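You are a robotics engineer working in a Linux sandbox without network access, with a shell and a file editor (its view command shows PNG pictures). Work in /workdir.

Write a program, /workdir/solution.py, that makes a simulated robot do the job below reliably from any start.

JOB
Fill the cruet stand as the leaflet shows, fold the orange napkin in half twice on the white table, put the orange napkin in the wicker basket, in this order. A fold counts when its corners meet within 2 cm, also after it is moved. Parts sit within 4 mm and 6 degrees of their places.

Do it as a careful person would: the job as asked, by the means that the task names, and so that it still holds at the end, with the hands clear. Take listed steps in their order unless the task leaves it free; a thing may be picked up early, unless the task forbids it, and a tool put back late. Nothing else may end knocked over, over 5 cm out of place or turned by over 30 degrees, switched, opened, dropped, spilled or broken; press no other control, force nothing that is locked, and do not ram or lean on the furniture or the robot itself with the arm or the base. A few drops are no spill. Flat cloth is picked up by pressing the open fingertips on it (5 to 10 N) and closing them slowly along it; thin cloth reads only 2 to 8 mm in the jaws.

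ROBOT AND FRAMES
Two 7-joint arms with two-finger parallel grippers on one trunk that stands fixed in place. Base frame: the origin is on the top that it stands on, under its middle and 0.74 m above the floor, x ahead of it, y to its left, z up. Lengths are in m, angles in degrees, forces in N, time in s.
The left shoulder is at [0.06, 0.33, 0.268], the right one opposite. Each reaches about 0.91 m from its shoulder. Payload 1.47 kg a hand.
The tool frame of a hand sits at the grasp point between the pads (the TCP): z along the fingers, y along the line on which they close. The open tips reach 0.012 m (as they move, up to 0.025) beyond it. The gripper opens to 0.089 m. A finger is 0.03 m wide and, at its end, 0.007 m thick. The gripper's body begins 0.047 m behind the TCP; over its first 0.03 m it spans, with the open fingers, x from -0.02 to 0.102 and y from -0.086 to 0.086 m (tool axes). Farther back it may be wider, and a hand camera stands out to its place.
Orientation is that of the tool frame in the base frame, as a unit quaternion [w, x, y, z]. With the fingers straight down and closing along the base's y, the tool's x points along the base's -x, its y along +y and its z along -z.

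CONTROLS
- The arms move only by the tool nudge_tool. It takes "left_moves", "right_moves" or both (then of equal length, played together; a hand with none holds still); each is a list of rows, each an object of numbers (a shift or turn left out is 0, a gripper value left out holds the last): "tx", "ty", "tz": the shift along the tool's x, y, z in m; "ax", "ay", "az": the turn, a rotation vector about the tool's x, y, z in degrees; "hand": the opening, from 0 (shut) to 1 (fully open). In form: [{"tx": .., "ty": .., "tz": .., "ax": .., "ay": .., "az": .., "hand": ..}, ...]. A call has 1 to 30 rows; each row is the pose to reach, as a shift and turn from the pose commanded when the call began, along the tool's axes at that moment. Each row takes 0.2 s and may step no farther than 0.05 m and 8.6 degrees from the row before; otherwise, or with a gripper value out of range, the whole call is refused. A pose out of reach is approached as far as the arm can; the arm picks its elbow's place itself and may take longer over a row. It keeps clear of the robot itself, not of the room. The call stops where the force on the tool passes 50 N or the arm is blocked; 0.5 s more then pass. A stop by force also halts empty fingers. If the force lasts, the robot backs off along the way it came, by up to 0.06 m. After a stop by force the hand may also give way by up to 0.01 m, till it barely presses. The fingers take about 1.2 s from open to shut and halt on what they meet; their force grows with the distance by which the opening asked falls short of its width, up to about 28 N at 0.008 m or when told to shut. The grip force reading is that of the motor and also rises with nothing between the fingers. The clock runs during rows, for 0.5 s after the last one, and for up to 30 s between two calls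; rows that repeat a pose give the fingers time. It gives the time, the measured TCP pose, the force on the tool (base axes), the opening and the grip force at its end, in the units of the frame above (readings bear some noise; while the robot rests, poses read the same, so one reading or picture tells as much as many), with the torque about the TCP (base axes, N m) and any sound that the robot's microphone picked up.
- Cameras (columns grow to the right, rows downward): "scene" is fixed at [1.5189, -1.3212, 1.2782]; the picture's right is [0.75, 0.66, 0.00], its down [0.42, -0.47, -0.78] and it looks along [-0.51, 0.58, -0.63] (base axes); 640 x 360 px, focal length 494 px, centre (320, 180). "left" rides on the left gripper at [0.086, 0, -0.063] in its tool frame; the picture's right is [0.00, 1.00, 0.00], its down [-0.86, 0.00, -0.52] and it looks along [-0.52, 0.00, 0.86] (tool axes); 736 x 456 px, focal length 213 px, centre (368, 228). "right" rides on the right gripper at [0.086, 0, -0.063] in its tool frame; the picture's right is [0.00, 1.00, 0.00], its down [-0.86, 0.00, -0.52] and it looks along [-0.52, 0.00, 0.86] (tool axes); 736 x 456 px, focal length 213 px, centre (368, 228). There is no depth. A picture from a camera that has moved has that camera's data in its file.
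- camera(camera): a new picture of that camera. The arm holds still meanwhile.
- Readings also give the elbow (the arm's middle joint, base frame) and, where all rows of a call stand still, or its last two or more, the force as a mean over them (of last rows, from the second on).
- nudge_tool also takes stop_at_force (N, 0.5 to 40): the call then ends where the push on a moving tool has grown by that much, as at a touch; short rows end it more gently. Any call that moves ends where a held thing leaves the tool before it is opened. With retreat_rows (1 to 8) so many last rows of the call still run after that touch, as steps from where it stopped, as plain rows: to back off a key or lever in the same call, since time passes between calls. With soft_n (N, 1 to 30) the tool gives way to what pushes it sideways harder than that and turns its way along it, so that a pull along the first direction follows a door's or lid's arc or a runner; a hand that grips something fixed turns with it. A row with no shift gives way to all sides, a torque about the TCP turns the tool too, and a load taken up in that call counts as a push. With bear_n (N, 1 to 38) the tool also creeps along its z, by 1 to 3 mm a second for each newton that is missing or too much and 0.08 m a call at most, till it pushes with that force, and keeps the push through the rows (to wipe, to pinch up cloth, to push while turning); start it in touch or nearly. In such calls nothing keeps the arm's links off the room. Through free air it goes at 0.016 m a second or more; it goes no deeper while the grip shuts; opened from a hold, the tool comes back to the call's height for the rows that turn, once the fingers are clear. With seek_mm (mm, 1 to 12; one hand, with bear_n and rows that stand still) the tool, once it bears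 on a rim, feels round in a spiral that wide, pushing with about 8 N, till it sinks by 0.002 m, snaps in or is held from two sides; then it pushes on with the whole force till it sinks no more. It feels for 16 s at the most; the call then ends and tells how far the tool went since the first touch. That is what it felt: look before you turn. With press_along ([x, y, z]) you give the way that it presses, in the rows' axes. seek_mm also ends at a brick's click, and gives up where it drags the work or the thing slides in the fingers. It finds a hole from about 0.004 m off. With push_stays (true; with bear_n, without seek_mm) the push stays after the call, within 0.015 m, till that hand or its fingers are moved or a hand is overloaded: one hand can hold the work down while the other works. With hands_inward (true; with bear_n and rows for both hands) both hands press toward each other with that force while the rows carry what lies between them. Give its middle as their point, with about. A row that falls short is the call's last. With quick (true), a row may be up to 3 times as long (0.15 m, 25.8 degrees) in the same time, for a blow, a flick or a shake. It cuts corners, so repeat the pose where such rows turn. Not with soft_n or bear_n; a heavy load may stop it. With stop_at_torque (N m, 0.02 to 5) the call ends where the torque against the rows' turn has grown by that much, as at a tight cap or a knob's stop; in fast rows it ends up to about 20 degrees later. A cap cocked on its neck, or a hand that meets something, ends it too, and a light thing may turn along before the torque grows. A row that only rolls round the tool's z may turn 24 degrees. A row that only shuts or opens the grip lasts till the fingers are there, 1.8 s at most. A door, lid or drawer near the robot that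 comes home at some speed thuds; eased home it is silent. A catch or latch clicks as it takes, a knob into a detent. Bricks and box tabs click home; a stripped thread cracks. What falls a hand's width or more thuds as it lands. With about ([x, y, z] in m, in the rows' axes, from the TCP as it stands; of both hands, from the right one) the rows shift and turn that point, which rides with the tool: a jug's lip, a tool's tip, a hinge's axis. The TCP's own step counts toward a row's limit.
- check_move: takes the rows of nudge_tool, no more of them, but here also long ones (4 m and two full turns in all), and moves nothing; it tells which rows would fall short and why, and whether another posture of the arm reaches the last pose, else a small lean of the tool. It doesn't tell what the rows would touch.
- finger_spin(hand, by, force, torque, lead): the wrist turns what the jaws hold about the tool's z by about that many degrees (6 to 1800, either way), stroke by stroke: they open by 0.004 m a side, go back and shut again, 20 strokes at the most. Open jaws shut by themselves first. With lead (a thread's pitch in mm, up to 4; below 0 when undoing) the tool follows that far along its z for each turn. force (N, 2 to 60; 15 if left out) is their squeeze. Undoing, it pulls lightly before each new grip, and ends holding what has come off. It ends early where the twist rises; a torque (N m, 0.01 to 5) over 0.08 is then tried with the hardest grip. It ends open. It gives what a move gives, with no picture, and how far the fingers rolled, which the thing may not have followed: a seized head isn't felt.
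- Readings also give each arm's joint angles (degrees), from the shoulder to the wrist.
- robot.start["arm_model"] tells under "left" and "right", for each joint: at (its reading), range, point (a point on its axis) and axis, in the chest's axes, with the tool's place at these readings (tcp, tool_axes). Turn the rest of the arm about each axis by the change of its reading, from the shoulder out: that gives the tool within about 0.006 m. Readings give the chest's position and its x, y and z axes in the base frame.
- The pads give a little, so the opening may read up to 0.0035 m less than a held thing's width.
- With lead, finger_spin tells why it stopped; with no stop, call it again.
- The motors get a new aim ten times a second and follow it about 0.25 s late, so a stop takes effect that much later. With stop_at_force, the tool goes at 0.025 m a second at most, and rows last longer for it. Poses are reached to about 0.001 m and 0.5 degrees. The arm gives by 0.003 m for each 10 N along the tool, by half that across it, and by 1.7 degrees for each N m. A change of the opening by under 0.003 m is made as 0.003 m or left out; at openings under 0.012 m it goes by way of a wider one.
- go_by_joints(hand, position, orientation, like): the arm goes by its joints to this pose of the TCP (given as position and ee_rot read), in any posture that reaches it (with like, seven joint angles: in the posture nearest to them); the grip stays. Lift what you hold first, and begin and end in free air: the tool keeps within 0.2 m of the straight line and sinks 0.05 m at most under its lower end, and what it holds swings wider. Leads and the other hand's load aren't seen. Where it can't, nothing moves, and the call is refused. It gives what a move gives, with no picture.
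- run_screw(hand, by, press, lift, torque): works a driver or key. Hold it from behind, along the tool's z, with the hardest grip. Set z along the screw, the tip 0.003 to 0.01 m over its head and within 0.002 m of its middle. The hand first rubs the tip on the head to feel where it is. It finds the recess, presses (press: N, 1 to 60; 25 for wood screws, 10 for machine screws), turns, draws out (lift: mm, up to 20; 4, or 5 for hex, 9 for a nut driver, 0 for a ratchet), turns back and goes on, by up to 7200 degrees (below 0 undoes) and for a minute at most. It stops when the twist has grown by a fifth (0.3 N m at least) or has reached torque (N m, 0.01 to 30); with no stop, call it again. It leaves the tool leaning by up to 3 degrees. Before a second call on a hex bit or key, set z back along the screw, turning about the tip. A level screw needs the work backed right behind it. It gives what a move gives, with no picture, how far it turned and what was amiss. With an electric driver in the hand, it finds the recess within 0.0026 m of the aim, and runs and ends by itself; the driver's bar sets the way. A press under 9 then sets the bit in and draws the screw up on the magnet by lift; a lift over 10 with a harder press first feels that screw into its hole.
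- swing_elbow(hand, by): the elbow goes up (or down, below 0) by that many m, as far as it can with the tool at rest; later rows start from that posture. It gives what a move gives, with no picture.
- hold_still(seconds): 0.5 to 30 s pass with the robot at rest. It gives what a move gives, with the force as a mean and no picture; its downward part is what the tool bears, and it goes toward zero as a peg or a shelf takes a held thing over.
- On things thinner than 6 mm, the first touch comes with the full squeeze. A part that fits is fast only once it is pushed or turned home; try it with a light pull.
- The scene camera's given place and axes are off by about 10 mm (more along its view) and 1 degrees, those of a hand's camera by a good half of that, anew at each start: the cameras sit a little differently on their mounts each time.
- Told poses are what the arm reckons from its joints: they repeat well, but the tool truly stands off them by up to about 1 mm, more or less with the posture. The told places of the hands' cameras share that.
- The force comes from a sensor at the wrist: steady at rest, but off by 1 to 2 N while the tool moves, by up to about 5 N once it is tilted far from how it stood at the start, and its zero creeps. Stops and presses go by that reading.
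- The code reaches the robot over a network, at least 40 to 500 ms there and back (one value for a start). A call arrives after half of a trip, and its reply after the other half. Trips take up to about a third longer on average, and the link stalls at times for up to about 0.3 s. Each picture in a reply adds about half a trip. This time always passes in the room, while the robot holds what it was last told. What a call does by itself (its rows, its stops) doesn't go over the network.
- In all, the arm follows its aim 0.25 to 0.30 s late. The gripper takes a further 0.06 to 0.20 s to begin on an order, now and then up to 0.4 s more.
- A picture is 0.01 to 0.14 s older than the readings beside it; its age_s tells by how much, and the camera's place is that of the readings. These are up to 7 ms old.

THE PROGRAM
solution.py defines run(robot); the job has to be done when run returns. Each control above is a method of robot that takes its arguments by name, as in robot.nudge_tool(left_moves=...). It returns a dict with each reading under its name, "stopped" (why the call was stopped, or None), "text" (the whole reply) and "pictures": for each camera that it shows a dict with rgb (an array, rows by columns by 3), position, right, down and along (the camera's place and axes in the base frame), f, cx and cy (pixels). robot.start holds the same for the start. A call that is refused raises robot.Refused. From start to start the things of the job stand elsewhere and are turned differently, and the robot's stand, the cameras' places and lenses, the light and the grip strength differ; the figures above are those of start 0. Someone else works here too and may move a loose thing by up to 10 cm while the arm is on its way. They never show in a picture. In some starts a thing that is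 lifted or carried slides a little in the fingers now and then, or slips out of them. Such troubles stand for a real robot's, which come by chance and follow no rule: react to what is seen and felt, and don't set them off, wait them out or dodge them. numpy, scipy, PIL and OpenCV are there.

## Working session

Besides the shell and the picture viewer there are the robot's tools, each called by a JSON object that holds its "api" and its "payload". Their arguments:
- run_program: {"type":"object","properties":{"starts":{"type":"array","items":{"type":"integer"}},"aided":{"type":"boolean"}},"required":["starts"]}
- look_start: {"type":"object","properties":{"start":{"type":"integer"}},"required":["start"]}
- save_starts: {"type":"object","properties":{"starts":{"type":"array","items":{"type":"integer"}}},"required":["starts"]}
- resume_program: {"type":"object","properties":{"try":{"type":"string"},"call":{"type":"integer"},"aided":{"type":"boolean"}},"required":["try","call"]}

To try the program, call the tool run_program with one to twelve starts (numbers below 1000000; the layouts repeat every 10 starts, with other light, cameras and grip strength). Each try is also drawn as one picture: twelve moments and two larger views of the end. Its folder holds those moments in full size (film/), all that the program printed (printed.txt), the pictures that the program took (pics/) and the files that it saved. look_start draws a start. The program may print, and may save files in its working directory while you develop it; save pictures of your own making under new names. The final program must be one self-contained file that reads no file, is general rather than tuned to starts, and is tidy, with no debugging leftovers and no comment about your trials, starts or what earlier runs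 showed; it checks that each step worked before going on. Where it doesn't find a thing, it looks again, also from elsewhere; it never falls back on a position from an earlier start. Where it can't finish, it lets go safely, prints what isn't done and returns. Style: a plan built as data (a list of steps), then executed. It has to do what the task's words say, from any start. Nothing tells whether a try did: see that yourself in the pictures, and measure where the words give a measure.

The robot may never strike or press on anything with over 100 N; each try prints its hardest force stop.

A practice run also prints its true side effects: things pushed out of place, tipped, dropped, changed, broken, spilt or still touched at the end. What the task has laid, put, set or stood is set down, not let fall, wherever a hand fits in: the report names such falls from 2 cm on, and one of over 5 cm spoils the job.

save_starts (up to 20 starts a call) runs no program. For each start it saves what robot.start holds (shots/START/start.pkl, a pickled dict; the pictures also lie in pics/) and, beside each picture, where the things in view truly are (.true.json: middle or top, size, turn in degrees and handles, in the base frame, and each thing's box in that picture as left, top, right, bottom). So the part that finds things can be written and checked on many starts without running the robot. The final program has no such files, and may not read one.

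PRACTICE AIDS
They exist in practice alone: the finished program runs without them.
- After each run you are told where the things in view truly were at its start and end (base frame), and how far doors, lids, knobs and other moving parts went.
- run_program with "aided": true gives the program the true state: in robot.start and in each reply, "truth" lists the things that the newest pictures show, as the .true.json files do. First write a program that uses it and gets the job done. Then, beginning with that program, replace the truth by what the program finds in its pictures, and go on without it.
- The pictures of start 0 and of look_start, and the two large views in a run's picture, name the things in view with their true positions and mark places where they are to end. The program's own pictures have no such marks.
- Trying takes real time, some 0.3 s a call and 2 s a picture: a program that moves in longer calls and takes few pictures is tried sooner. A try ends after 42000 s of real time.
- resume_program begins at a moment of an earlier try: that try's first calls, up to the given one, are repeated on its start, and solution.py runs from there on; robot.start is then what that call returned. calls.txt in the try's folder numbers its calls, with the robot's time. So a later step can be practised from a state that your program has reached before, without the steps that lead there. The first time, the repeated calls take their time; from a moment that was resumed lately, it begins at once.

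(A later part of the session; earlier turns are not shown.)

```bash
cd /workdir && cat src/a_base.py && cat dev/hooks.py && cat dev/v19.py && cat dev/e19.py
```

```text
import itertools
from collections import namedtuple

import cv2
import numpy as np
from scipy import ndimage
from scipy.optimize import least_squares
from scipy.spatial.transform import Rotation

# ------------------------------------------------------------------ the robot

HANDS = ("left", "right")
SHOULDER = {"left": np.array([0.06, 0.33, 0.268]), "right": np.array([0.06, -0.33, 0.268])}
FULL_OPENING = 0.089
TIP = 0.025                  # how far nearly shut fingertips reach beyond the TCP
WRIST_BACK, WRIST_SIDE = 0.247, 0.076
UPPER_ARM, FOREARM = 0.2977, 0.3511
LEAST_ARM_RISE = 20.0        # the elbow stays this far up, to pass over the leaflet
UP = np.array([0.0, 0.0, 1.0])

Pose = namedtuple("Pose", "p R")


class Trouble(Exception):
    """A step did not work out."""


class Slipped(Trouble):
    """A held thing left the fingers."""


def heading(degrees):
    return np.array([np.cos(np.radians(degrees)), np.sin(np.radians(degrees))])


def bearing(v):
    return float(np.degrees(np.arctan2(v[1], v[0])))


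def wrap(degrees):
    return (degrees + 180.0) % 360.0 - 180.0


def unit(v):
    return v / (np.linalg.norm(v, axis=-1, keepdims=True) + 1e-12)


def spin(degrees):
    return Rotation.from_euler("z", degrees, degrees=True).as_matrix()


def tip_over(lean):
    """The turn that tips the vertical toward the level vector lean (its length in degrees)."""
    return Rotation.from_rotvec([-lean[1], lean[0], 0.0], degrees=True).as_matrix()


def attitude(camera_side, lean=(0.0, 0.0)):
    """Fingers down, the camera toward the bearing camera_side, the wrist leaning by lean."""
    return tip_over(lean) @ spin(camera_side) @ np.diag([1.0, -1.0, -1.0])


def lean_of(axis):
    """The lean of an upward axis, as tip_over takes it."""
    return unit(axis[:2]) * np.degrees(np.arccos(np.clip(axis[2], -1, 1)))


def side_and_lean(R):
    lean = lean_of(-R[:, 2])
    return bearing(tip_over(lean).T @ R[:, 0]), lean


def at_tip(point, R):
    return Pose(np.asarray(point, float) - TIP * R[:, 2], R)


def tip_of(pose):
    return pose.p + TIP * pose.R[:, 2]


def shifted(pose, by):
    return Pose(pose.p + by, pose.R)


def within_reach(hand, pose, least_rise=LEAST_ARM_RISE):
    """Whether the arm holds the pose with its elbow well up and not folded tight."""
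    z = pose.R[:, 2]
    flange = pose.p - WRIST_BACK * z - SHOULDER[hand]
    wrist = flange - WRIST_SIDE * unit(flange - (flange @ z) * z)
    d = np.linalg.norm(wrist)
    if not 0.17 < d < 0.635:
        return False
    bend = np.arccos((UPPER_ARM ** 2 + d ** 2 - FOREARM ** 2) / (2 * UPPER_ARM * d))
    return np.degrees(bend + np.arcsin(wrist[2] / d)) >= least_rise


def between(a, b, count):
    turn = Rotation.from_matrix(a.R.T @ b.R).as_rotvec()
    return [Pose(a.p + (b.p - a.p) * k / count,
                 a.R @ Rotation.from_rotvec(turn * k / count).as_matrix())
            for k in range(1, count + 1)]


def rows_needed(a, b, step):
    angle = np.degrees(Rotation.from_matrix(a.R.T @ b.R).magnitude())
    return max(1, int(np.ceil(max(np.linalg.norm(b.p - a.p) / step, angle / 8.0))))


class Arms:
    """The robot's controls, in terms of poses in the base frame."""

    def __init__(self, robot):
        self.robot = robot
        self.state = dict(robot.start)

    def call(self, control, **arguments):
        try:
            reply = getattr(self.robot, control)(**arguments)
        except self.robot.Refused as refusal:
            raise Trouble(f"{control} was refused: {refusal}")
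        self.state.update(reply)
        return reply

    def pose(self, hand):
        w, x, y, z = self.state[hand + "_ee_rot"]
        return Pose(np.array(self.state[hand + "_position"], float),
                    Rotation.from_quat([x, y, z, w]).as_matrix())

    def opening(self, hand):
        return self.state[hand + "_opening"]

    def force(self, hand):
        return np.array(self.state[hand + "_wrist_force"], float)

    def _row(self, hand, goal, opening):
        now = self.pose(hand)
        shift = now.R.T @ (goal.p - now.p)
        turn = Rotation.from_matrix(now.R.T @ goal.R).as_rotvec(degrees=True)
        row = dict(zip(("tx", "ty", "tz", "ax", "ay", "az"), map(float, (*shift, *turn))))
        if opening is not None:
            row["hand"] = min(1.0, opening / FULL_OPENING)
        return row

    def follow(self, waypoints, step=0.04, opening=None, **options):
        """Lead the hands together through waypoints, each a dict of hand: Pose.

        Returns whether a touch that was asked for (stop_at_force) ended the move.
        """
        last = {hand: self.pose(hand) for hand in waypoints[0]}
        path = []
        for waypoint in waypoints:
            count = max(rows_needed(last[h], waypoint[h], step) for h in last)
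            legs = {h: between(last[h], waypoint[h], count) for h in last}
            path += [{h: legs[h][k] for h in last} for k in range(count)]
            last = waypoint
        for part in np.array_split(np.arange(len(path)), -(-len(path) // 20)):
            moves = {h + "_moves": [self._row(h, path[k][h], opening) for k in part] for h in last}
            stopped = self.call("nudge_tool", **moves, **options)["stopped"]
            if stopped and "left the tool" in stopped:
                raise Slipped(stopped)
            if stopped and "as was asked" in stopped:
                return True
            if stopped:
                raise Trouble(stopped)
        for hand, goal in last.items():
            if np.linalg.norm(self.pose(hand).p - goal.p) > 0.015:
                raise Trouble(f"the {hand} hand fell short of its goal")
        return False

    def move(self, hand, *poses, **options):
        return self.follow([{hand: pose} for pose in poses], **options)

    def arc(self, hand, goal, count=8):
        """Poses from here to goal that turn the hand the way round that its wrist joint allows."""
        now = self.pose(hand)
        (side0, lean0), (side1, lean1) = side_and_lean(now.R), side_and_lean(goal.R)
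        out0, out1 = (bearing(pose.p - SHOULDER[hand]) for pose in (now, goal))
        joint = self.state[hand + "_joint angles"][6] * (1 if hand == "left" else -1)
        rough = wrap(side1 - out1) - joint + out1 - out0
        turn = rough + wrap(side1 - side0 - rough)
        return [Pose(now.p + (goal.p - now.p) * t, attitude(side0 + turn * t, lean0 + (lean1 - lean0) * t))
                for t in np.arange(1, count + 1) / count]

    def grip(self, hands, opening):
        row = {"hand": min(1.0, opening / FULL_OPENING)}
        self.call("nudge_tool", **{hand + "_moves": [row] for hand in hands})

    def raise_elbow(self, hand):
        """Swing the elbow back up if it has wandered to one side."""
        elbow = np.array(self.state[hand + "_elbow"]) - SHOULDER[hand]
        pose = self.pose(hand)
        out = unit((pose.p - WRIST_BACK * pose.R[:, 2] - SHOULDER[hand])[:2])
        if abs(out[0] * elbow[1] - out[1] * elbow[0]) > 0.25 * abs(elbow[2]):
            self.call("swing_elbow", hand=hand, by=0.15)


# ------------------------------------------------------------------ the things

Kind = namedtuple("Kind", "outline radius height grasp grasp_width")
BOTTLE = Kind(((0.0, 0.0225), (0.062, 0.0225), (0.086, 0.0095), (0.1, 0.0092), (0.1, 0.0105),
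               (0.108, 0.0105), (0.113, 0.003), (0.128, 0.0025)), 0.0225, 0.128, 0.102, 0.021)
SHAKER = Kind(((0.0, 0.016), (0.059, 0.016), (0.064, 0.01), (0.066, 0.002)), 0.016, 0.066, 0.045, 0.032)
CUP = Kind(((0.0, 0.016), (0.043, 0.016), (0.043, 0.012), (0.066, 0.012)), 0.016, 0.066, 0.039, 0.032)
PAD = 0.013                  # the grasp height of a cruet lies this far beyond the TCP

# The stand in its own frame: x from the handle toward the small rings.
BOARD_HALF, BOARD_TOP, RING_TOP = np.array([0.0678, 0.1097]), 0.012, 0.0317
RINGS = ([(-0.0236, 0.072 * k, 0.0252) for k in (-1, 0, 1)]
         + [(0.0424, 0.056 * k, 0.0187) for k in (-1.5, -0.5, 0.5, 1.5)])
HANDLE = np.array([(-0.063, y, z) for y, z in ((-0.036, 0.012), (-0.036, 0.143), (-0.03, 0.155), (-0.018, 0.16),
                                               (0.018, 0.16), (0.03, 0.155), (0.036, 0.143), (0.036, 0.012))])
TRAY_FLOOR = 0.004
# ---- development hooks (never part of the final program)
import pickle, sys, time, json
LOG=open('log.txt','w',buffering=1)
def log(*a): print(*a,file=LOG)
TRUTH={}; TAG=['']; NPIC=[0]; NCALL=[0]
def tag(s): TAG[0]=s; log('##',s)
def _note(reply):
    for t in reply.get('truth') or []: TRUTH[t['name']]=t
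_call=Arms.call
def _logged(self,control,**a):
    r=_call(self,control,**a); _note(r); NCALL[0]+=1
    if control=='camera':
        p=dict(r['pictures'][a['camera']]); n=f"v{NPIC[0]:03d}"; NPIC[0]+=1
        p['png']=cv2.imencode('.png',p.pop('rgb'))[1]
        pickle.dump({'pic':p,'cam':a['camera'],'tag':TAG[0],'truth':r.get('truth'),'st':{k:v for k,v in self.state.items() if k.startswith(('left_','right_','time'))}},open(n+'.pkl','wb'))
        log(NCALL[0],'pic',n,a['camera'],TAG[0])
    else:
        hs=[h for h in HANDS if h+'_moves' in a or a.get('hand')==h]
        log(NCALL[0],f"{self.state['time_s']:.1f}",control[:6],{k:v for k,v in a.items() if 'moves' not in k} or '',*[f"{h[0].upper()}{len(a.get(h+'_moves',[]))} {self.state[h+'_position']} F{self.state[h+'_wrist_force']} o{self.state[h+'_opening']} g{self.state[h+'_finger_force']} J{self.state[h+'_joint angles']}" for h in hs],r['stopped'] or '',{k:v for k,v in r.items() if 'sound' in k} or '')
    return r
Arms.call=_logged
_V=lambda off,yaw,bias,depth,carry: dict(off=off,yaw=yaw,bias=bias,depth=depth,carry=carry,end=1)
VARIANTS={2:_V(.026,-8.5,0,.043,(0,8,.047,.07)),12:_V(.016,-8.5,0,.043,(.0015,8,.047,.09)),22:_V(.026,-8.5,-.003,.041,(0,8,.06,.07)),32:_V(.026,-8.5,.003,.045,(.0015,8,.06,.09)),
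10:_V(.021,-8.5,0,.043,(0,8,.037,.07)),20:_V(.016,-8.5,.003,.045,(.0015,8,.037,.11)),8:_V(.021,-8.5,0,.041,(0,10,.047,.09)),9:_V(.021,-8.5,-.002,.043,(-.0015,8,.047,.07)),
1:_V(.021,-8.5,.002,.045,(0,8,.075,.07)),3:_V(.021,-8.5,0,.043,(0,6,.047,.11)),4:_V(.021,-8.5,.005,.043,(0,8,.027,.09)),5:_V(.021,-8.5,0,.047,(.003,8,.047,.07))}
SIGN={'right':-1,'left':1}
ext=lambda o: 0.025-0.055*(1-np.sqrt(1-(max(0,o-0.018)/0.11)**2))
def reach(h,tip,side,lean=(0,0),pitch_only=False):
    tip=np.asarray(tip,float); home=(SHOULDER[h]-tip)[:2]; t=unit(home)*(1 if np.linalg.norm(home)>0.45 else -1)
    if pitch_only: t=heading(side)*(np.sign(heading(side)@t) if np.linalg.norm(home)>0.45 else np.sign(heading(side)[1])*SIGN[h])
    for more in range(0,46,2):
        P=at_tip(tip,attitude(side,np.asarray(lean,float)+t*more))
        if within_reach(h,P,15 if tip[0]>0.6 else 20) and np.linalg.norm((P.p-WRIST_BACK*P.R[:,2]-SHOULDER[h])[:2])>(0.245 if tip[2]<0.2 else 0.2): return shifted(P,UP*0.015*abs(P.R[2,0]))
    raise Trouble(f'{h} cannot reach {tip}')
def side_for(h,p,D):
    out=np.asarray(p)[:2]-SHOULDER[h][:2]
    return max((D+90,D-90),key=lambda s: heading(s)@out)
def run(robot):
    k=which(robot); A=Arms(robot); _note(robot.start); V=VARIANTS[k]; print(*V.values()); ix=[]; X=np.array([1.,0]); Y=np.array([0.,1])
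    def pic(s,*cs):
        for c in cs: tag(s); A.call('camera',camera=c)
        t=TRUTH['orange napkin']; log(s,'own',t['own_corners'],'out',t['corners'],t['top_z'],t['lies_open'])
        return np.array(t['own_corners'])[ix]
    f=lambda v: '(%d,%d,%d)'%tuple(np.round(1000*v)) if len(v)>2 and abs(v[2])>0.006 else '(%d,%d)'%tuple(np.round(1000*v[:2]))
    def tell(name,n): print(name,*[f(v-n[0]) for v in n[1:]],'max',int(1000*max(np.linalg.norm(a-b) for a in n for b in n)),'z',int(1000*TRUTH['orange napkin']['top_z']))
    def outline(d):
        O=np.array(TRUTH['orange napkin']['corners'])[:,:2]; return O[np.argmax(O@np.array(d))]
    def go(goal,op=None):
        L={h:A.arc(h,goal[h]) for h in goal}; A.follow([{h:L[h][i] for h in L} for i in range(8)],step=0.045,opening=op)
    def free(*W,**kw):
        try: A.follow(list(W),**kw)
        except Slipped: log('slipped while free'); A.follow(list(W)[-1:],**kw)
    def slide(c,a,path):
        at=lambda c,a,z: at_tip(np.r_[c,z],attitude(a))
        go({'left':at(c,a,0.16)},0.07); A.raise_elbow('left')
        A.move('left',at(c,a,0.025)); A.move('left',at(c,a,0.0),step=0.008)
        A.call('nudge_tool',left_moves=[{}]*4,bear_n=5)
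        for c1,a1 in path:
            z=tip_of(A.pose('left'))[2]; n=max(1,int(abs(a1-a)/4))
            A.move('left',*[at(c+(c1-c)*t,a+(a1-a)*t,z) for t in np.arange(1,n+1)/n],step=0.02,bear_n=5); c,a=c1,a1
        free({'left':at(c,a,0.03)},{'left':at(c+[0.03,0.03],a,0.2)})
    def press(at,op,t,bear,U,aim=0):
        hs=list(at(0.03)); A.follow([at(0.06),at(0.032)],opening=op,step=0.03)
        if any(abs(A.opening(h)-op)>0.002 for h in hs): A.grip(hs,op)
        A.follow([at(0.008+t+ext(op)-0.025)],step=0.008)
        zero={h:(A.force(h),np.array(A.state[h+'_torque'])) for h in hs}; turn={h:0.0 for h in hs}
        for it in range(6):
            A.call('nudge_tool',**{h+'_moves':[{'ax':turn[h]}]*(6 if it==0 else 4) for h in hs},bear_n=bear,push_stays=True); lev={}
            for h in hs:
                R=A.pose(h).R; F=A.force(h)-zero[h][0]; M=np.array(A.state[h+'_torque'])-zero[h][1]-np.cross(R[:,2]*ext(op),F)
                lev[h]=M@R[:,0]/max(F[2],2)/(op/2+0.003); turn[h]=float(np.clip(lev[h],-1,1)*0.035/(op+0.007)*(abs(lev[h])>0.35))
            rolls={h:float(-U@side_and_lean(A.pose(h).R)[1]) for h in hs}
            log('level',[round(float(v),2) for v in lev.values()],[round(v,2) for v in rolls.values()],[round(float(tip_of(A.pose(h))[2]),4) for h in hs])
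            if not any(turn.values()): break
        return {h:max(0,np.tan(np.radians(rolls[h])))*(op+0.007)*(t>0) for h in hs},it
    def squeeze(T,U,fixed,bear,extra=0,comp=1,step=0.005):
        M={}; n=max(5,int(max(A.opening(h) for h in T)/step))
        for h,t in T.items():
            P=A.pose(h); o0=A.opening(h); s=np.sign(P.R[:2,1]@U); finger=lambda o: np.array([0,fixed*s*o/2,comp*ext(o)]); rows=[]
            tilt=lambda o: np.degrees(np.arctan((t+extra*np.clip((o0-0.01-o)/0.015,0,1))/(o+0.007)))
            for o in np.linspace(o0,0,n+1)[1:]:
                a=-s*(tilt(max(o,0.02))-tilt(o0)); Q=Rotation.from_euler('x',a,degrees=True).as_matrix(); d=finger(o0)-Q@finger(o)
                if extra: d[2]-=extra*np.clip((o0-0.01-o)/0.015,0,1)
                rows.append(dict(tx=d[0],ty=d[1],tz=d[2],ax=a,hand=max(o,0.014)/0.089 if o>0 else 0.0))
            M[h+'_moves']=rows+[rows[-1]]*3
        rep=A.call('nudge_tool',**M,bear_n=bear)
        if rep['stopped']: print('  stopped',rep['stopped'][:60])
        rows=[{'tz':z,'hand':0.0} for z in (-0.002,-0.004,-0.005,-0.005,-0.006,-0.006)]
        A.call('nudge_tool',**{h+'_moves':rows for h in T})
    def take(name,h,hem,D,layers,depth,extra,side,outside=0.008):
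        U=heading(D); op=depth+outside; t=0.0007*layers; mid=hem+U*(depth-op/2)
        at=lambda z: {h:reach(h,np.r_[mid,z],side,-U*np.degrees(np.arctan(t/(op+0.007))),True)}
        tag(name+':go'); go({h:reach(h,np.r_[mid,0.2],side)},op); A.raise_elbow(h)
        T,it=press(at,op,t,6,U); pic(name+':pressed',h); squeeze(T,U,1,6,extra); n=pic(name+':pinched',h)
        mid=tip_of(A.pose(h))[:2]; A.move(h,reach(h,np.r_[mid,0.04],side),step=0.008)
        print(name,h,'it',it,'t',round(1000*T[h],1),'o',A.opening(h)); return mid
    def spread(h,U,wide):
        R=A.pose(h).R; rows=[]
        for o in np.linspace(0.004,wide,6)[1:]:
            d=R.T@np.r_[U*o/2,abs(R[2,1])*o/2]; rows.append(dict(tx=d[0],ty=d[1],tz=d[2],hand=max(o,0.014)/0.089))
        A.call('nudge_tool',**{h+'_moves':rows+[rows[-1]]*2})
    try:
        ty=TRUTH['white table']['top'][1]; B=TRUTH['wicker basket inside']; b=np.array(B['top'][:2])
        C=np.array(TRUTH['orange napkin']['own_corners'])[:,:2]; c=C.mean(0)
        ix+=[int(np.argmax((C-c)@np.array(d))) for d in [(-1,-1),(-1,1),(1,-1),(1,1)]]; nr,nl,fr,fl=C[ix]
        ac=bearing(nl-nr+fl-fr); yn=ty+0.235; goal=np.array([0.375,yn])
        A.follow([{h:Pose(np.r_[A.pose(h).p[:2],0.36],A.pose(h).R) for h in HANDS}])
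        A.move('right',Pose(np.array([0.5,A.pose('right').p[1],0.36]),A.pose('right').R))
        go({'right':at_tip([0.5,-0.2,0.33],attitude(90)),'left':at_tip(np.r_[c,0.25],attitude(ac-90))},0.07); A.raise_elbow('right')
        tag('sl'); slide(c,ac-90,[(np.array([goal[0],c[1]-0.02]),0),(goal,0)])
        n=pic('sl:done','left')
        # fold 1
        nr,nl,fr,fl=n[:,:2]; r,l=(nr+fr)/2,(nl+fl)/2; ac=bearing(l-r); off=V['off']; m=(l+r)/2+heading(ac)*(off-0.016)/2+X*V['bias']; half=np.linalg.norm(l-r)/2-(off+0.016)/2; op=0.0885
        line=lambda m,a,z,yaw=0,t=False,slack=0: {h:reach(h,np.r_[m+g*heading(a)*(half-slack),z],a+yaw,(0,0),t) for h,g in SIGN.items()}
        go(line(m,ac,0.2),op); A.raise_elbow('right'); A.raise_elbow('left')
        tag('f1:start'); T,it=press(lambda z: line(m,ac,z,V['yaw'],True),op,0,7,heading(ac-90)); squeeze(T,heading(ac-90),0,7,0,0.7,0.004); n=pic('f1:pinched','left','right')
        pull=(A.force('right')[1]-A.force('left')[1])/2; R,L=A.pose('right').p,A.pose('left').p; d=np.array([R[0]-n[0,0],n[2,0]-R[0],L[0]-n[1,0],n[3,0]-L[0]])
        print('f1 it',it,'d',np.round(1000*d).astype(int),'pull %.1f'%pull,A.opening('right'),A.opening('left'))
        A.follow([line(m,ac,0.04,0,False,0.001)],step=0.008); hang=0.132; half-=0.001
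        A.follow([line(m,ac,hang+0.025)],step=0.02)
        s=np.array([0.315,yn]); e=s+X*(hang+0.04)
        A.follow([line(s,90,hang+0.025)],step=0.02)
        A.follow([line(s,90,hang+0.012),line(s+X*0.05,90,hang-0.015),line(e-X*0.02,90,0.02),line(e,90,0.012)],step=0.02)
        A.grip(HANDS,0.022); free(line(e,90,0.052),line(e,90,0.2),step=0.02)
        g=1; ix[:]=[ix[i] for i in ((2,0,1,3) if g>0 else (3,1,0,2))]     # L1..L4 after fold 2
        n=pic('f1:done','left','right'); print('FOLD1 free',f(n[1]-n[0]),'held',f(n[2]-n[3]))
        if np.linalg.norm(n[1]-n[0])>0.014: return
        go({'right':at_tip([0.42,min(ty-0.25,-0.25),0.33],attitude(0))})
        # fold 2
        K=np.array([n[2:,0].max(),g*(g*n[2:,1]).max()]); W=unit(outline([1,g])-K); D=bearing((n[0]+n[1]-n[2]-n[3])); U=heading(D); h='left'; sd=D+90*g
        mid=take('f2',h,K+W*0.085,D,2,V['depth'],0.001,sd); side=((K+W*0.085-(n[2]+n[3])[:2]/2)@heading(sd)-0.003)*heading(sd)
        at=lambda p,z,lean=0,t=False: reach(h,np.r_[p,z],sd,U*lean,t)
        A.move(h,at(mid+U*0.015,0.08),at(mid+U*0.06,0.14),step=0.02)
        aim=lambda n: (n[0]+n[1])[:2]/2+side; o=aim(n)
        A.move(h,*[at(o-U*s,s-0.033) for s in (0.16,0.12,0.085)],step=0.02)
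        A.move(h,at(o-U*0.06,0.03,0,True),at(o-U*0.035,0.008,0,True),step=0.01); pic('f2:down',h)
        spread(h,U,0.03); P=A.pose(h); sw=0.05 if g<0 else 0.025
        free({h:shifted(P,np.r_[U*sw,0])},{h:shifted(P,np.r_[U*sw,0.03])},step=0.008); free({h:at(o-U*0.08,0.15)},step=0.03)
        n=pic('f2:done',h); tell('FOLD2',n)
        if np.linalg.norm(n[3]-n[0])>0.04: return
        # carry
        t,bear,depth,high=V['carry']; O=np.array(TRUTH['orange napkin']['corners'])[:,:2]; c=O.mean(0); b=b-X*0.005
        E=heading(B['yaw']-180); lead=-U; stage=b-E*0.255; turn=wrap(bearing(E)-bearing(lead)); a=-turn/2-10
        tag('c:slide'); slide(c,a,[(np.array([0.45,ty+0.32]),a+turn*0.3),(np.array([0.57,ty+0.34]),a+turn*0.8),(np.array([stage[0],ty+0.33]),a+turn),(stage,a+turn)])
        n=pic('c:slid',h); tell('SLID',n); O=np.array(TRUTH['orange napkin']['corners'])[:,:2]; c=O.mean(0); D=bearing(-E); n0=n
        hem=c+E*np.sort((O-c)@E)[2:].mean(); sd=D-90; U=-E; op=depth+0.012; mid=hem+U*(depth-op/2)
        at=lambda z: {h:reach(h,np.r_[mid,z],sd,-U*np.degrees(np.arctan(t/(op+0.007))),True)}
        tag('c:go'); go({h:reach(h,np.r_[mid,0.2],sd)},op); A.raise_elbow(h)
        A.follow([at(0.06),at(0.032)],opening=op,step=0.03); A.follow([at(0.012+ext(op)-0.025)],step=0.008)
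        A.call('nudge_tool',left_moves=[{}]*7,bear_n=bear,push_stays=True); pic('c:pressed',h); z=tip_of(A.pose(h))[2]+0.025-ext(op)
        squeeze({h:t},U,1,bear,0,0.7,0.004); n=pic('c:pinched',h); print('c z %.4f'%z,'o',A.opening(h),'moved',*[f(v) for v in n-n0])
        mid=tip_of(A.pose(h))[:2]; A.move(h,reach(h,np.r_[mid,0.04],sd),step=0.008); end=b+E*(0.088-depth)
        at=lambda p,z: reach(h,np.r_[p,z],sd)
        A.move(h,at(mid+E*0.01,high),at(mid+E*0.09,high),step=0.012); tell(' rim',pic('c:rim',h))
        A.move(h,at(end-E*0.06,high),step=0.012); tell(' over',pic('c:over',h))
        A.move(h,at(end-E*0.02,0.045),at(end,0.018),step=0.01); tell(' down',pic('c:down',h)); print(' o',A.opening(h))
        spread(h,E,0.036)
        free({h:shifted(A.pose(h),UP*0.04)},{h:at(b-E*0.02,0.18)},step=0.02); n=pic('c:done',h); tell('BASKET',n)
        O=np.array(TRUTH['orange napkin']['corners'])[:,:2]; print(' open',TRUTH['orange napkin']['lies_open'],'centre',f(O.mean(0)-b))
    except Trouble as e:
        print('TROUBLE',TAG[0],e); pic('trouble','right','left')
```

```bash
cd /workdir && for s in runs/024_start*; do if grep -q "c z" $s/printed.txt; then echo == $s; cat $s/printed.txt; fi; done; for s in runs/023_start*; do if grep -q "BASKET" $s/printed.txt; then echo == $s; cat $s/printed.txt; fi; done
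```

```text
== runs/024_start1
0.021 -8.5 0.002 0.045 (0, 8, 0.075, 0.07) 1
f1 it 2 d [128 131 129 132] pull 0.2 0.0032 0.0032
FOLD1 free (-2,-2) held (-4,-2)
f2 left it 0 t 1.3 o 0.0046
FOLD2 (-3,-1) (-1,-4) (3,3) max 8 z 38
SLID (3,1) (1,4) (-3,-4) max 9 z 36
c z -0.0000 o 0.0038 moved (3,10) (3,10) (2,9) (0,2)
 rim (1,1) (-4,4) (-9,-10) max 15 z 118
 over (2,1) (-6,3) (-12,-12) max 19 z 121
 down (0,3) (-8,5) (-12,-11) max 18 z 67
 o 0.0038
BASKET (0,3) (-8,5) (-12,-12) max 19 z 47
 open 0.23 centre (-3,10)
== runs/024_start10
0.021 -8.5 0 0.043 (0, 8, 0.037, 0.07) 1
f1 it 0 d [129 131 130 131] pull 0.1 0.0027 0.0027
FOLD1 free (-2,-2) held (-4,-2)
f2 left it 0 t 1.6 o 0.0047
FOLD2 (-3,-2) (-1,-1) (3,5) max 9 z 39
SLID (3,2) (0,1) (-4,-6) max 10 z 39
c z 0.0019 o 0.0035 moved (-20,14) (-21,14) (-20,13) (-13,0)
 rim (2,-2) (1,-8) (6,-28) max 28 z 97
 over (-3,-2) (-4,-10,-7) (-1,-30,-12) max 32 z 96
 down (-1,-5) (-2,-17) (1,-37) max 37 z 43
 o 0.0035
BASKET (-2,-5) (-3,-16) (0,-35) max 35 z 36
 open 0.24 centre (0,4)
== runs/024_start3
0.021 -8.5 0 0.043 (0, 6, 0.047, 0.11) 1
f1 it 0 d [128 129 130 132] pull 0.2 0.0027 0.0027
FOLD1 free (-4,-1) held (-3,-2)
f2 left it 0 t 1.4 o 0.0043
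FOLD2 (-5,0) (-1,-5) (1,-3) max 7 z 36
SLID (5,1) (1,5) (-1,2) max 6 z 36
c z 0.0023 o 0.0035 moved (-7,11) (-7,11) (-9,10) (-9,10)
 rim (6,-1) (0,1) (-2,2) max 8 z 144
 over (11,-19) (3,-14) (2,-16) max 21 z 143
 down (12,-18) (5,-15) (4,-16) max 21 z 55
 o 0.0035
BASKET (13,-16) (5,-14) (4,-14) max 20 z 39
 open 0.22 centre (-8,-7)
== runs/024_start5
0.021 -8.5 0 0.047 (0.003, 8, 0.047, 0.07) 1
f1 it 4 d [128 129 130 132] pull 0.2 0.0029 0.0032
FOLD1 free (-3,-2) held (-3,-2)
f2 left it 0 t 1.4 o 0.0043
FOLD2 (-4,0) (-4,0) (-2,8) max 8 z 39
SLID (4,0) (3,-1) (2,-9) max 9 z 40
c z 0.0012 o 0.0032 moved (-38,21) (-39,23) (-38,21) (-32,11)
 rim (5,-3) (3,-7) (7,-24) max 25 z 105
 over (1,-3) (-4,-6) (-5,-21,-12) max 24 z 105
 down (4,-8) (0,-13) (0,-30) max 30 z 54
 o 0.0029
BASKET (3,-8) (-1,-13) (-1,-29) max 29 z 45
 open 0.24 centre (-6,-2)
== runs/024_start9
0.021 -8.5 -0.002 0.043 (-0.0015, 8, 0.047, 0.07) 1
f1 it 0 d [127 129 125 151] pull 0.9 0.0027 0.0024
FOLD1 free (-1,7) held (-5,19,9)
f2 left it 1 t 1.4 o 0.0048
FOLD2 (-1,9) (-3,-8) (-24,13,16) max 33 z 37
SLID (0,-9) (1,7) (19,-16,17) max 33 z 36
c z 0.0018 o 0.0044 moved (7,-3) (6,-2) (7,-3) (1,-3)
 rim (-4,-6) (-9,13) (0,-5,17) max 26 z 101
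 over (-7,-2) (-14,21) (-11,7,18) max 25 z 117
 down (-7,-2) (-15,21) (-10,-4,17) max 30 z 73
 o 0.0044
BASKET (-7,-3) (-14,20) (-9,-7,18) max 32 z 45
 open 0.24 centre (17,-2)
== runs/023_start1
{'off': 0.016, 'yaw': -10, 'sq': (0.5, 0.0034), 'end': 1, 'short': 0.035, 'carry': ('mid', 0.047, 0.11), 'force': 1}
f1 it 3 d [127 131 131 130] pull 0.6 0.0024 0.0032
 reopened (335,-8) (325,-8) 11
  stopped stopped in row 5 (left hand): the held thing left the tool; 
f1 it 3 d [126 134 133 132] pull 0.1 0.0028 0.0032
FOLD1 free (-6,2) held (-6,2)
f2 left it 0 t 1.4 o 0.0024
FOLD2 (-9,17) (-10,1) (95,129,11) max 165 z 42
SLID (9,-17) (10,-1) (-97,-126,16) max 165 z 41
c left it 0 t 3.0 o 0.0032
 rim (11,-17) (6,-45) (-82,-103,126) max 182 z 138
 over (9,-10,18) (1,-34,42) (-90,-129,128) max 202 z 138
 down (8,0,-18) (2,-26,-30) (-93,-147) max 179 z 48
 o 0.0032
BASKET (8,0,-18) (2,-26,-30) (-94,-156) max 187 z 45
 open 0.26 centre (2,31)
== runs/023_start10
{'off': 0.016, 'yaw': -9, 'sq': (0.5, 0.0034), 'end': -1, 'short': 0.035, 'carry': ('mid', 0.06, 0.085)}
f1 it 1 d [147 129 131 129] pull 1.8 0.0025 0.0027
 reopened (315,-15) (306,-16) 18
f1 it 3 d [125 142 113 147] pull 0.1 0.002 0.002
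 reopened (306,-21) (315,-21) 17
  stopped stopped in row 7 (right hand): the held thing left the tool;
f1 it 2 d [122 158 131 158] pull -0.2 0.002 0.002
FOLD1 free (-34,4) held (-36,9)
f2 left it 0 t 1.7 o 0.002
FOLD2 (-33,3) (49,-45,25) (106,-61,24) max 154 z 35
SLID (-34,1) (47,-40,17) (103,-52,20) max 148 z 32
c left it 0 t 3.0 o 0.0035
 rim (-34,-1) (-53,-6) (94,-34,53) max 158 z 119
 over (-33,10,7) (-52,11,14) (93,-42,67) max 163 z 118
 down (-32,-1) (-51,-6) (95,-74,15) max 161 z 52
 o 0.0035
BASKET (-32,0) (-51,-6) (96,-76,19) max 163 z 35
 open 0.25 centre (-2,27)
== runs/023_start12
{'off': 0.016, 'yaw': -10, 'sq': (0.5, 0.0034), 'end': -1, 'short': 0.035, 'carry': ('cor', 0.035, 0.06)}
f1 it 1 d [146 128 130 130] pull 1.6 0.0025 0.0027
 reopened (317,-17) (311,-15) 17
f1 it 2 d [128 134 113 151] pull 0.2 0.0027 0.0025
 reopened (328,-19) (308,-16) 17
f1 it 2 d [129 130 113 148] pull 0.3 0.004 0.0025
FOLD1 free (31,17) held (-2,16)
f2 left it 0 t 1.5 o 0.0027
FOLD2 (30,17) (15,24) (22,30) max 37 z 37
SLID (34,4) (23,16) (31,19) max 36 z 35
c right it 5 o 0.004
 rim (40,-4) (32,3) (36,2) max 40 z 110
 over (44,-2,14) (31,4,12) (33,6,12) max 46 z 111
 down (43,-15) (31,-8) (31,-6) max 45 z 70
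 o 0.004
BASKET (43,-14) (30,-7) (30,-5) max 45 z 67
 open 0.22 centre (11,-4)
== runs/023_start2
{'off': 0.016, 'yaw': -10, 'sq': (1, 0.005), 'end': 1, 'short': 0.035, 'carry': ('mid', 0.047, 0.06)}
f1 it 2 d [147 127 131 128] pull 1.5 0.0024 0.0029
 reopened (317,-14) (305,-13) 22
f1 it 4 d [126 140 113 145] pull 0.2 0.0019 0.0024
 reopened (294,-25) (287,-22) 18
f1 it 4 d [116 151 139 103] pull 0.2 0.0024 0.0019
FOLD1 free (27,-45) held (-83,-50)
f2 left it 0 t 1.4 o 0.0041
FOLD2 (13,-49) (121,21) (118,8) max 128 z 44
SLID (-10,50) (-125,-21) (-122,2) max 135 z 41
c left it 4 t 1.1 o 0.0041
 rim (-10,25) (-125,-37,45) (-106,27,25) max 138 z 100
 over (-4,0) (-128,-51,32) (-105,4,17) max 141 z 107
 down (-3,-1) (-131,-72,7) (-104,-4,25) max 149 z 69
 o 0.0041
BASKET (-2,0) (-125,-59) (-91,-6,36) max 138 z 56
 open 0.23 centre (3,15)
== runs/023_start22
{'off': 0.026, 'yaw': -10, 'sq': (0.5, 0.0034), 'end': 1, 'short': 0.035, 'carry': ('cor', 0.035, 0.06)}
f1 it 2 d [151 131 131 129] pull 0.3 0.0023 0.0032
 reopened (337,-11) (311,-13) 17
f1 it 2 d [127 131 116 143] pull 0.3 0.0023 0.0064
 reopened (324,-22) (308,-19) 17
f1 it 0 d [126 129 114 148] pull 0.1 0.0028 0.0021
FOLD1 free (-5,14) held (33,13)
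f2 left it 1 t 1.4 o 0.0037
FOLD2 (-2,15) (16,-5) (125,125,11) max 177 z 23
SLID (15,-2) (-10,-13) (91,-155,14) max 180 z 22
c right it 2 o 0.0044
 rim (15,-5) (-18,-21) (70,-147,89) max 185 z 104
 over (-12,-24,19) (-39,-13,29) (53,-155,90) max 186 z 104
 down (-4,-25,-8) (-34,-28) (74,-158,32) max 177 z 68
 o 0.0044
BASKET (-3,-25) (-32,-26) (87,-162,31) max 186 z 61
 open 0.21 centre (1,-18)
== runs/023_start28
{'off': 0.026, 'yaw': -9, 'sq': (0.5, 0.0034), 'end': -1, 'short': 0.035, 'carry': ('mid', 0.047, 0.06)}
f1 it 2 d [125 128 130 130] pull 0.5 0.0029 0.0029
FOLD1 free (-2,-1) held (-2,-1)
f2 left it 0 t 1.6 o 0.0024
FOLD2 (-9,-12) (75,-54) (108,-156,17) max 190 z 38
SLID (-8,-13) (81,-44) (125,-140,17) max 188 z 36
c left it 3 t 1.8 o 0.0055
 rim (-9,-13) (80,-55) (99,-106,95) max 173 z 99
 over (-11,-11,14) (12,20,27) (87,-104,98) max 167 z 100
 down (-15,-14,-10) (11,2) (72,-126,41) max 150 z 60
 o 0.0055
BASKET (-15,-14,-10) (11,2) (87,-150,22) max 174 z 46
 open 0.26 centre (8,14)
== runs/023_start3
{'off': 0.026, 'yaw': -10, 'sq': (1, 0.005), 'end': -1, 'short': 0.035, 'carry': ('cor', 0.035, 0.085), 'force': 1}
f1 it 2 d [121 132 129 129] pull 1.0 0.0027 0.0023
 reopened (335,-4) (331,-4) 8
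f1 it 0 d [124 131 130 129] pull 0.6 0.0031 0.0023
FOLD1 free (-5,0) held (-5,0)
f2 left it 0 t 1.4 o 0.0023
FOLD2 (-14,-9) (6,27) (29,4) max 44 z 42
SLID (-16,-5) (8,26) (21,-1) max 39 z 37
  stopped stopped in row 15 (left hand): the held thing left the tool;
c left it 4 o 0.0027
 rim (-18,-2) (5,23) (9,0) max 34 z 134
 over (-17,4) (7,19,-15) (-7,7,13) max 33 z 135
 down (-17,-1) (6,8,26) (-13,-6) max 33 z 69
 o 0.0027
BASKET (-17,-1) (6,9,24) (-12,-6) max 34 z 63
 open 0.24 centre (17,9)
== runs/023_start4
{'off': 0.016, 'yaw': -9, 'sq': (1, 0.005), 'end': -1, 'short': 0.035, 'carry': ('mid', 0.047, 0.06)}
f1 it 2 d [127 130 130 129] pull 1.2 0.0027 0.0025
FOLD1 free (-2,-3) held (-5,-3)
f2 left it 0 t 1.6 o 0.002
FOLD2 (-5,-9) (-3,-2) (51,-206) max 212 z 34
SLID (-4,-9) (2,-1,7) (53,-203) max 209 z 31
c left it 0 t 2.8 o 0.0027
 rim (-5,-9) (17,-6) (59,-159,95) max 194 z 103
 over (-6,-14,8) (14,0,23) (63,-168,93) max 202 z 103
 down (-9,-3,-15) (12,0) (65,-174,23) max 190 z 61
 o 0.0027
BASKET (-9,-3,-14) (12,0) (53,-203,-11) max 210 z 41
 open 0.28 centre (3,29)
== runs/023_start5
{'off': 0.026, 'yaw': -10, 'sq': (1, 0.005), 'end': 1, 'short': 0.035, 'carry': ('mid', 0.047, 0.085)}
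f1 it 2 d [126 129 129 131] pull 1.2 0.0029 0.0032
 reopened (310,-18) (338,-20) 16
f1 it 3 d [122 131 125 130] pull 1.1 0.0029 0.0032
FOLD1 free (-1,-5) held (-3,-5)
f2 left it 0 t 1.4 o 0.0036
FOLD2 (-1,-3) (6,-3) (8,4) max 11 z 41
SLID (1,3) (-6,2) (-5,-7) max 11 z 44
c left it 0 t 2.5 o 0.0127
 rim (1,1) (-7,-2) (-2,-21) max 22 z 103
 over (-1,4) (-10,7,17) (-4,-12,31) max 33 z 105
 down (-2,-1) (-10,-5) (-1,-26) max 26 z 49
 o 0.0127
BASKET (-1,-1) (-9,-5) (0,-26) max 26 z 48
 open 0.25 centre (-1,16)
== runs/023_start7
{'off': 0.026, 'yaw': -9, 'sq': (0.5, 0.0034), 'end': -1, 'short': 0.035, 'carry': ('mid', 0.06, 0.06)}
f1 it 1 d [123 131 130 129] pull 0.6 0.0028 0.0028
FOLD1 free (-3,-2) held (0,-1)
f2 left it 0 t 1.3 o 0.0032
FOLD2 (-3,-2) (-2,26) (11,33) max 38 z 48
SLID (-3,-2) (-1,26) (11,30) max 35 z 48
c left it 1 t 2.2 o 0.0108
 rim (-4,-2) (-8,-1) (3,4) max 13 z 106
 over (-23,-19,37) (-28,-19,41) (-18,-16,48) max 53 z 110
 down (-37,-34,-18) (-42,-34,-18) (-32,-29,-11) max 56 z 69
 o 0.0108
BASKET (-38,-36,-14) (-43,-35,-14) (-33,-31,-7) max 57 z 46
 open 0.25 centre (13,25)
== runs/023_start8
{'off': 0.016, 'yaw': -10, 'sq': (1, 0.005), 'end': -1, 'short': 0.035, 'carry': ('mid', 0.047, 0.085)}
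f1 it 1 d [118 131 131 126] pull 0.2 0.0027 0.0027
FOLD1 free (-4,-4) held (-3,-5)
f2 left it 0 t 1.4 o 0.0019
FOLD2 (-11,-14) (53,-52) (45,-211,12) max 216 z 32
SLID (-9,-16) (58,-45) (19,-185,7) max 186 z 32
c left it 3 t 1.6 o 0.0049
 rim (-8,-20) (4,11,24) (-13,-121,73) max 141 z 114
 over (-7,-21) (5,7,26) (-26,-116,66) max 135 z 123
 down (-10,-19) (7,13,21) (-42,-80,41) max 107 z 70
 o 0.0051
BASKET (-11,-19) (7,13,21) (-40,-84,37) max 108 z 42
 open 0.27 centre (12,10)
== runs/023_start9
{'off': 0.016, 'yaw': -10, 'sq': (0.5, 0.0034), 'end': 1, 'short': 0.035, 'carry': ('mid', 0.06, 0.06)}
f1 it 3 d [126 133 130 129] pull 0.4 0.0032 0.0032
FOLD1 free (-3,-4) held (-4,-3)
f2 left it 3 t 1.5 o 0.0044
FOLD2 (-3,-2) (-2,-3) (2,3) max 7 z 37
SLID (3,2) (2,3) (-3,-4) max 8 z 36
c left it 0 t 2.7 o 0.0032
 rim (2,-3) (-1,-6) (-1,-26) max 26 z 93
 over (-2,-5) (-6,-2,13) (-7,-12,34) max 36 z 98
 down (-4,-6) (-9,-8) (-10,-27) max 28 z 64
 o 0.0032
BASKET (-4,-5) (-8,-7) (-9,-25) max 26 z 35
 open 0.25 centre (4,32)
```

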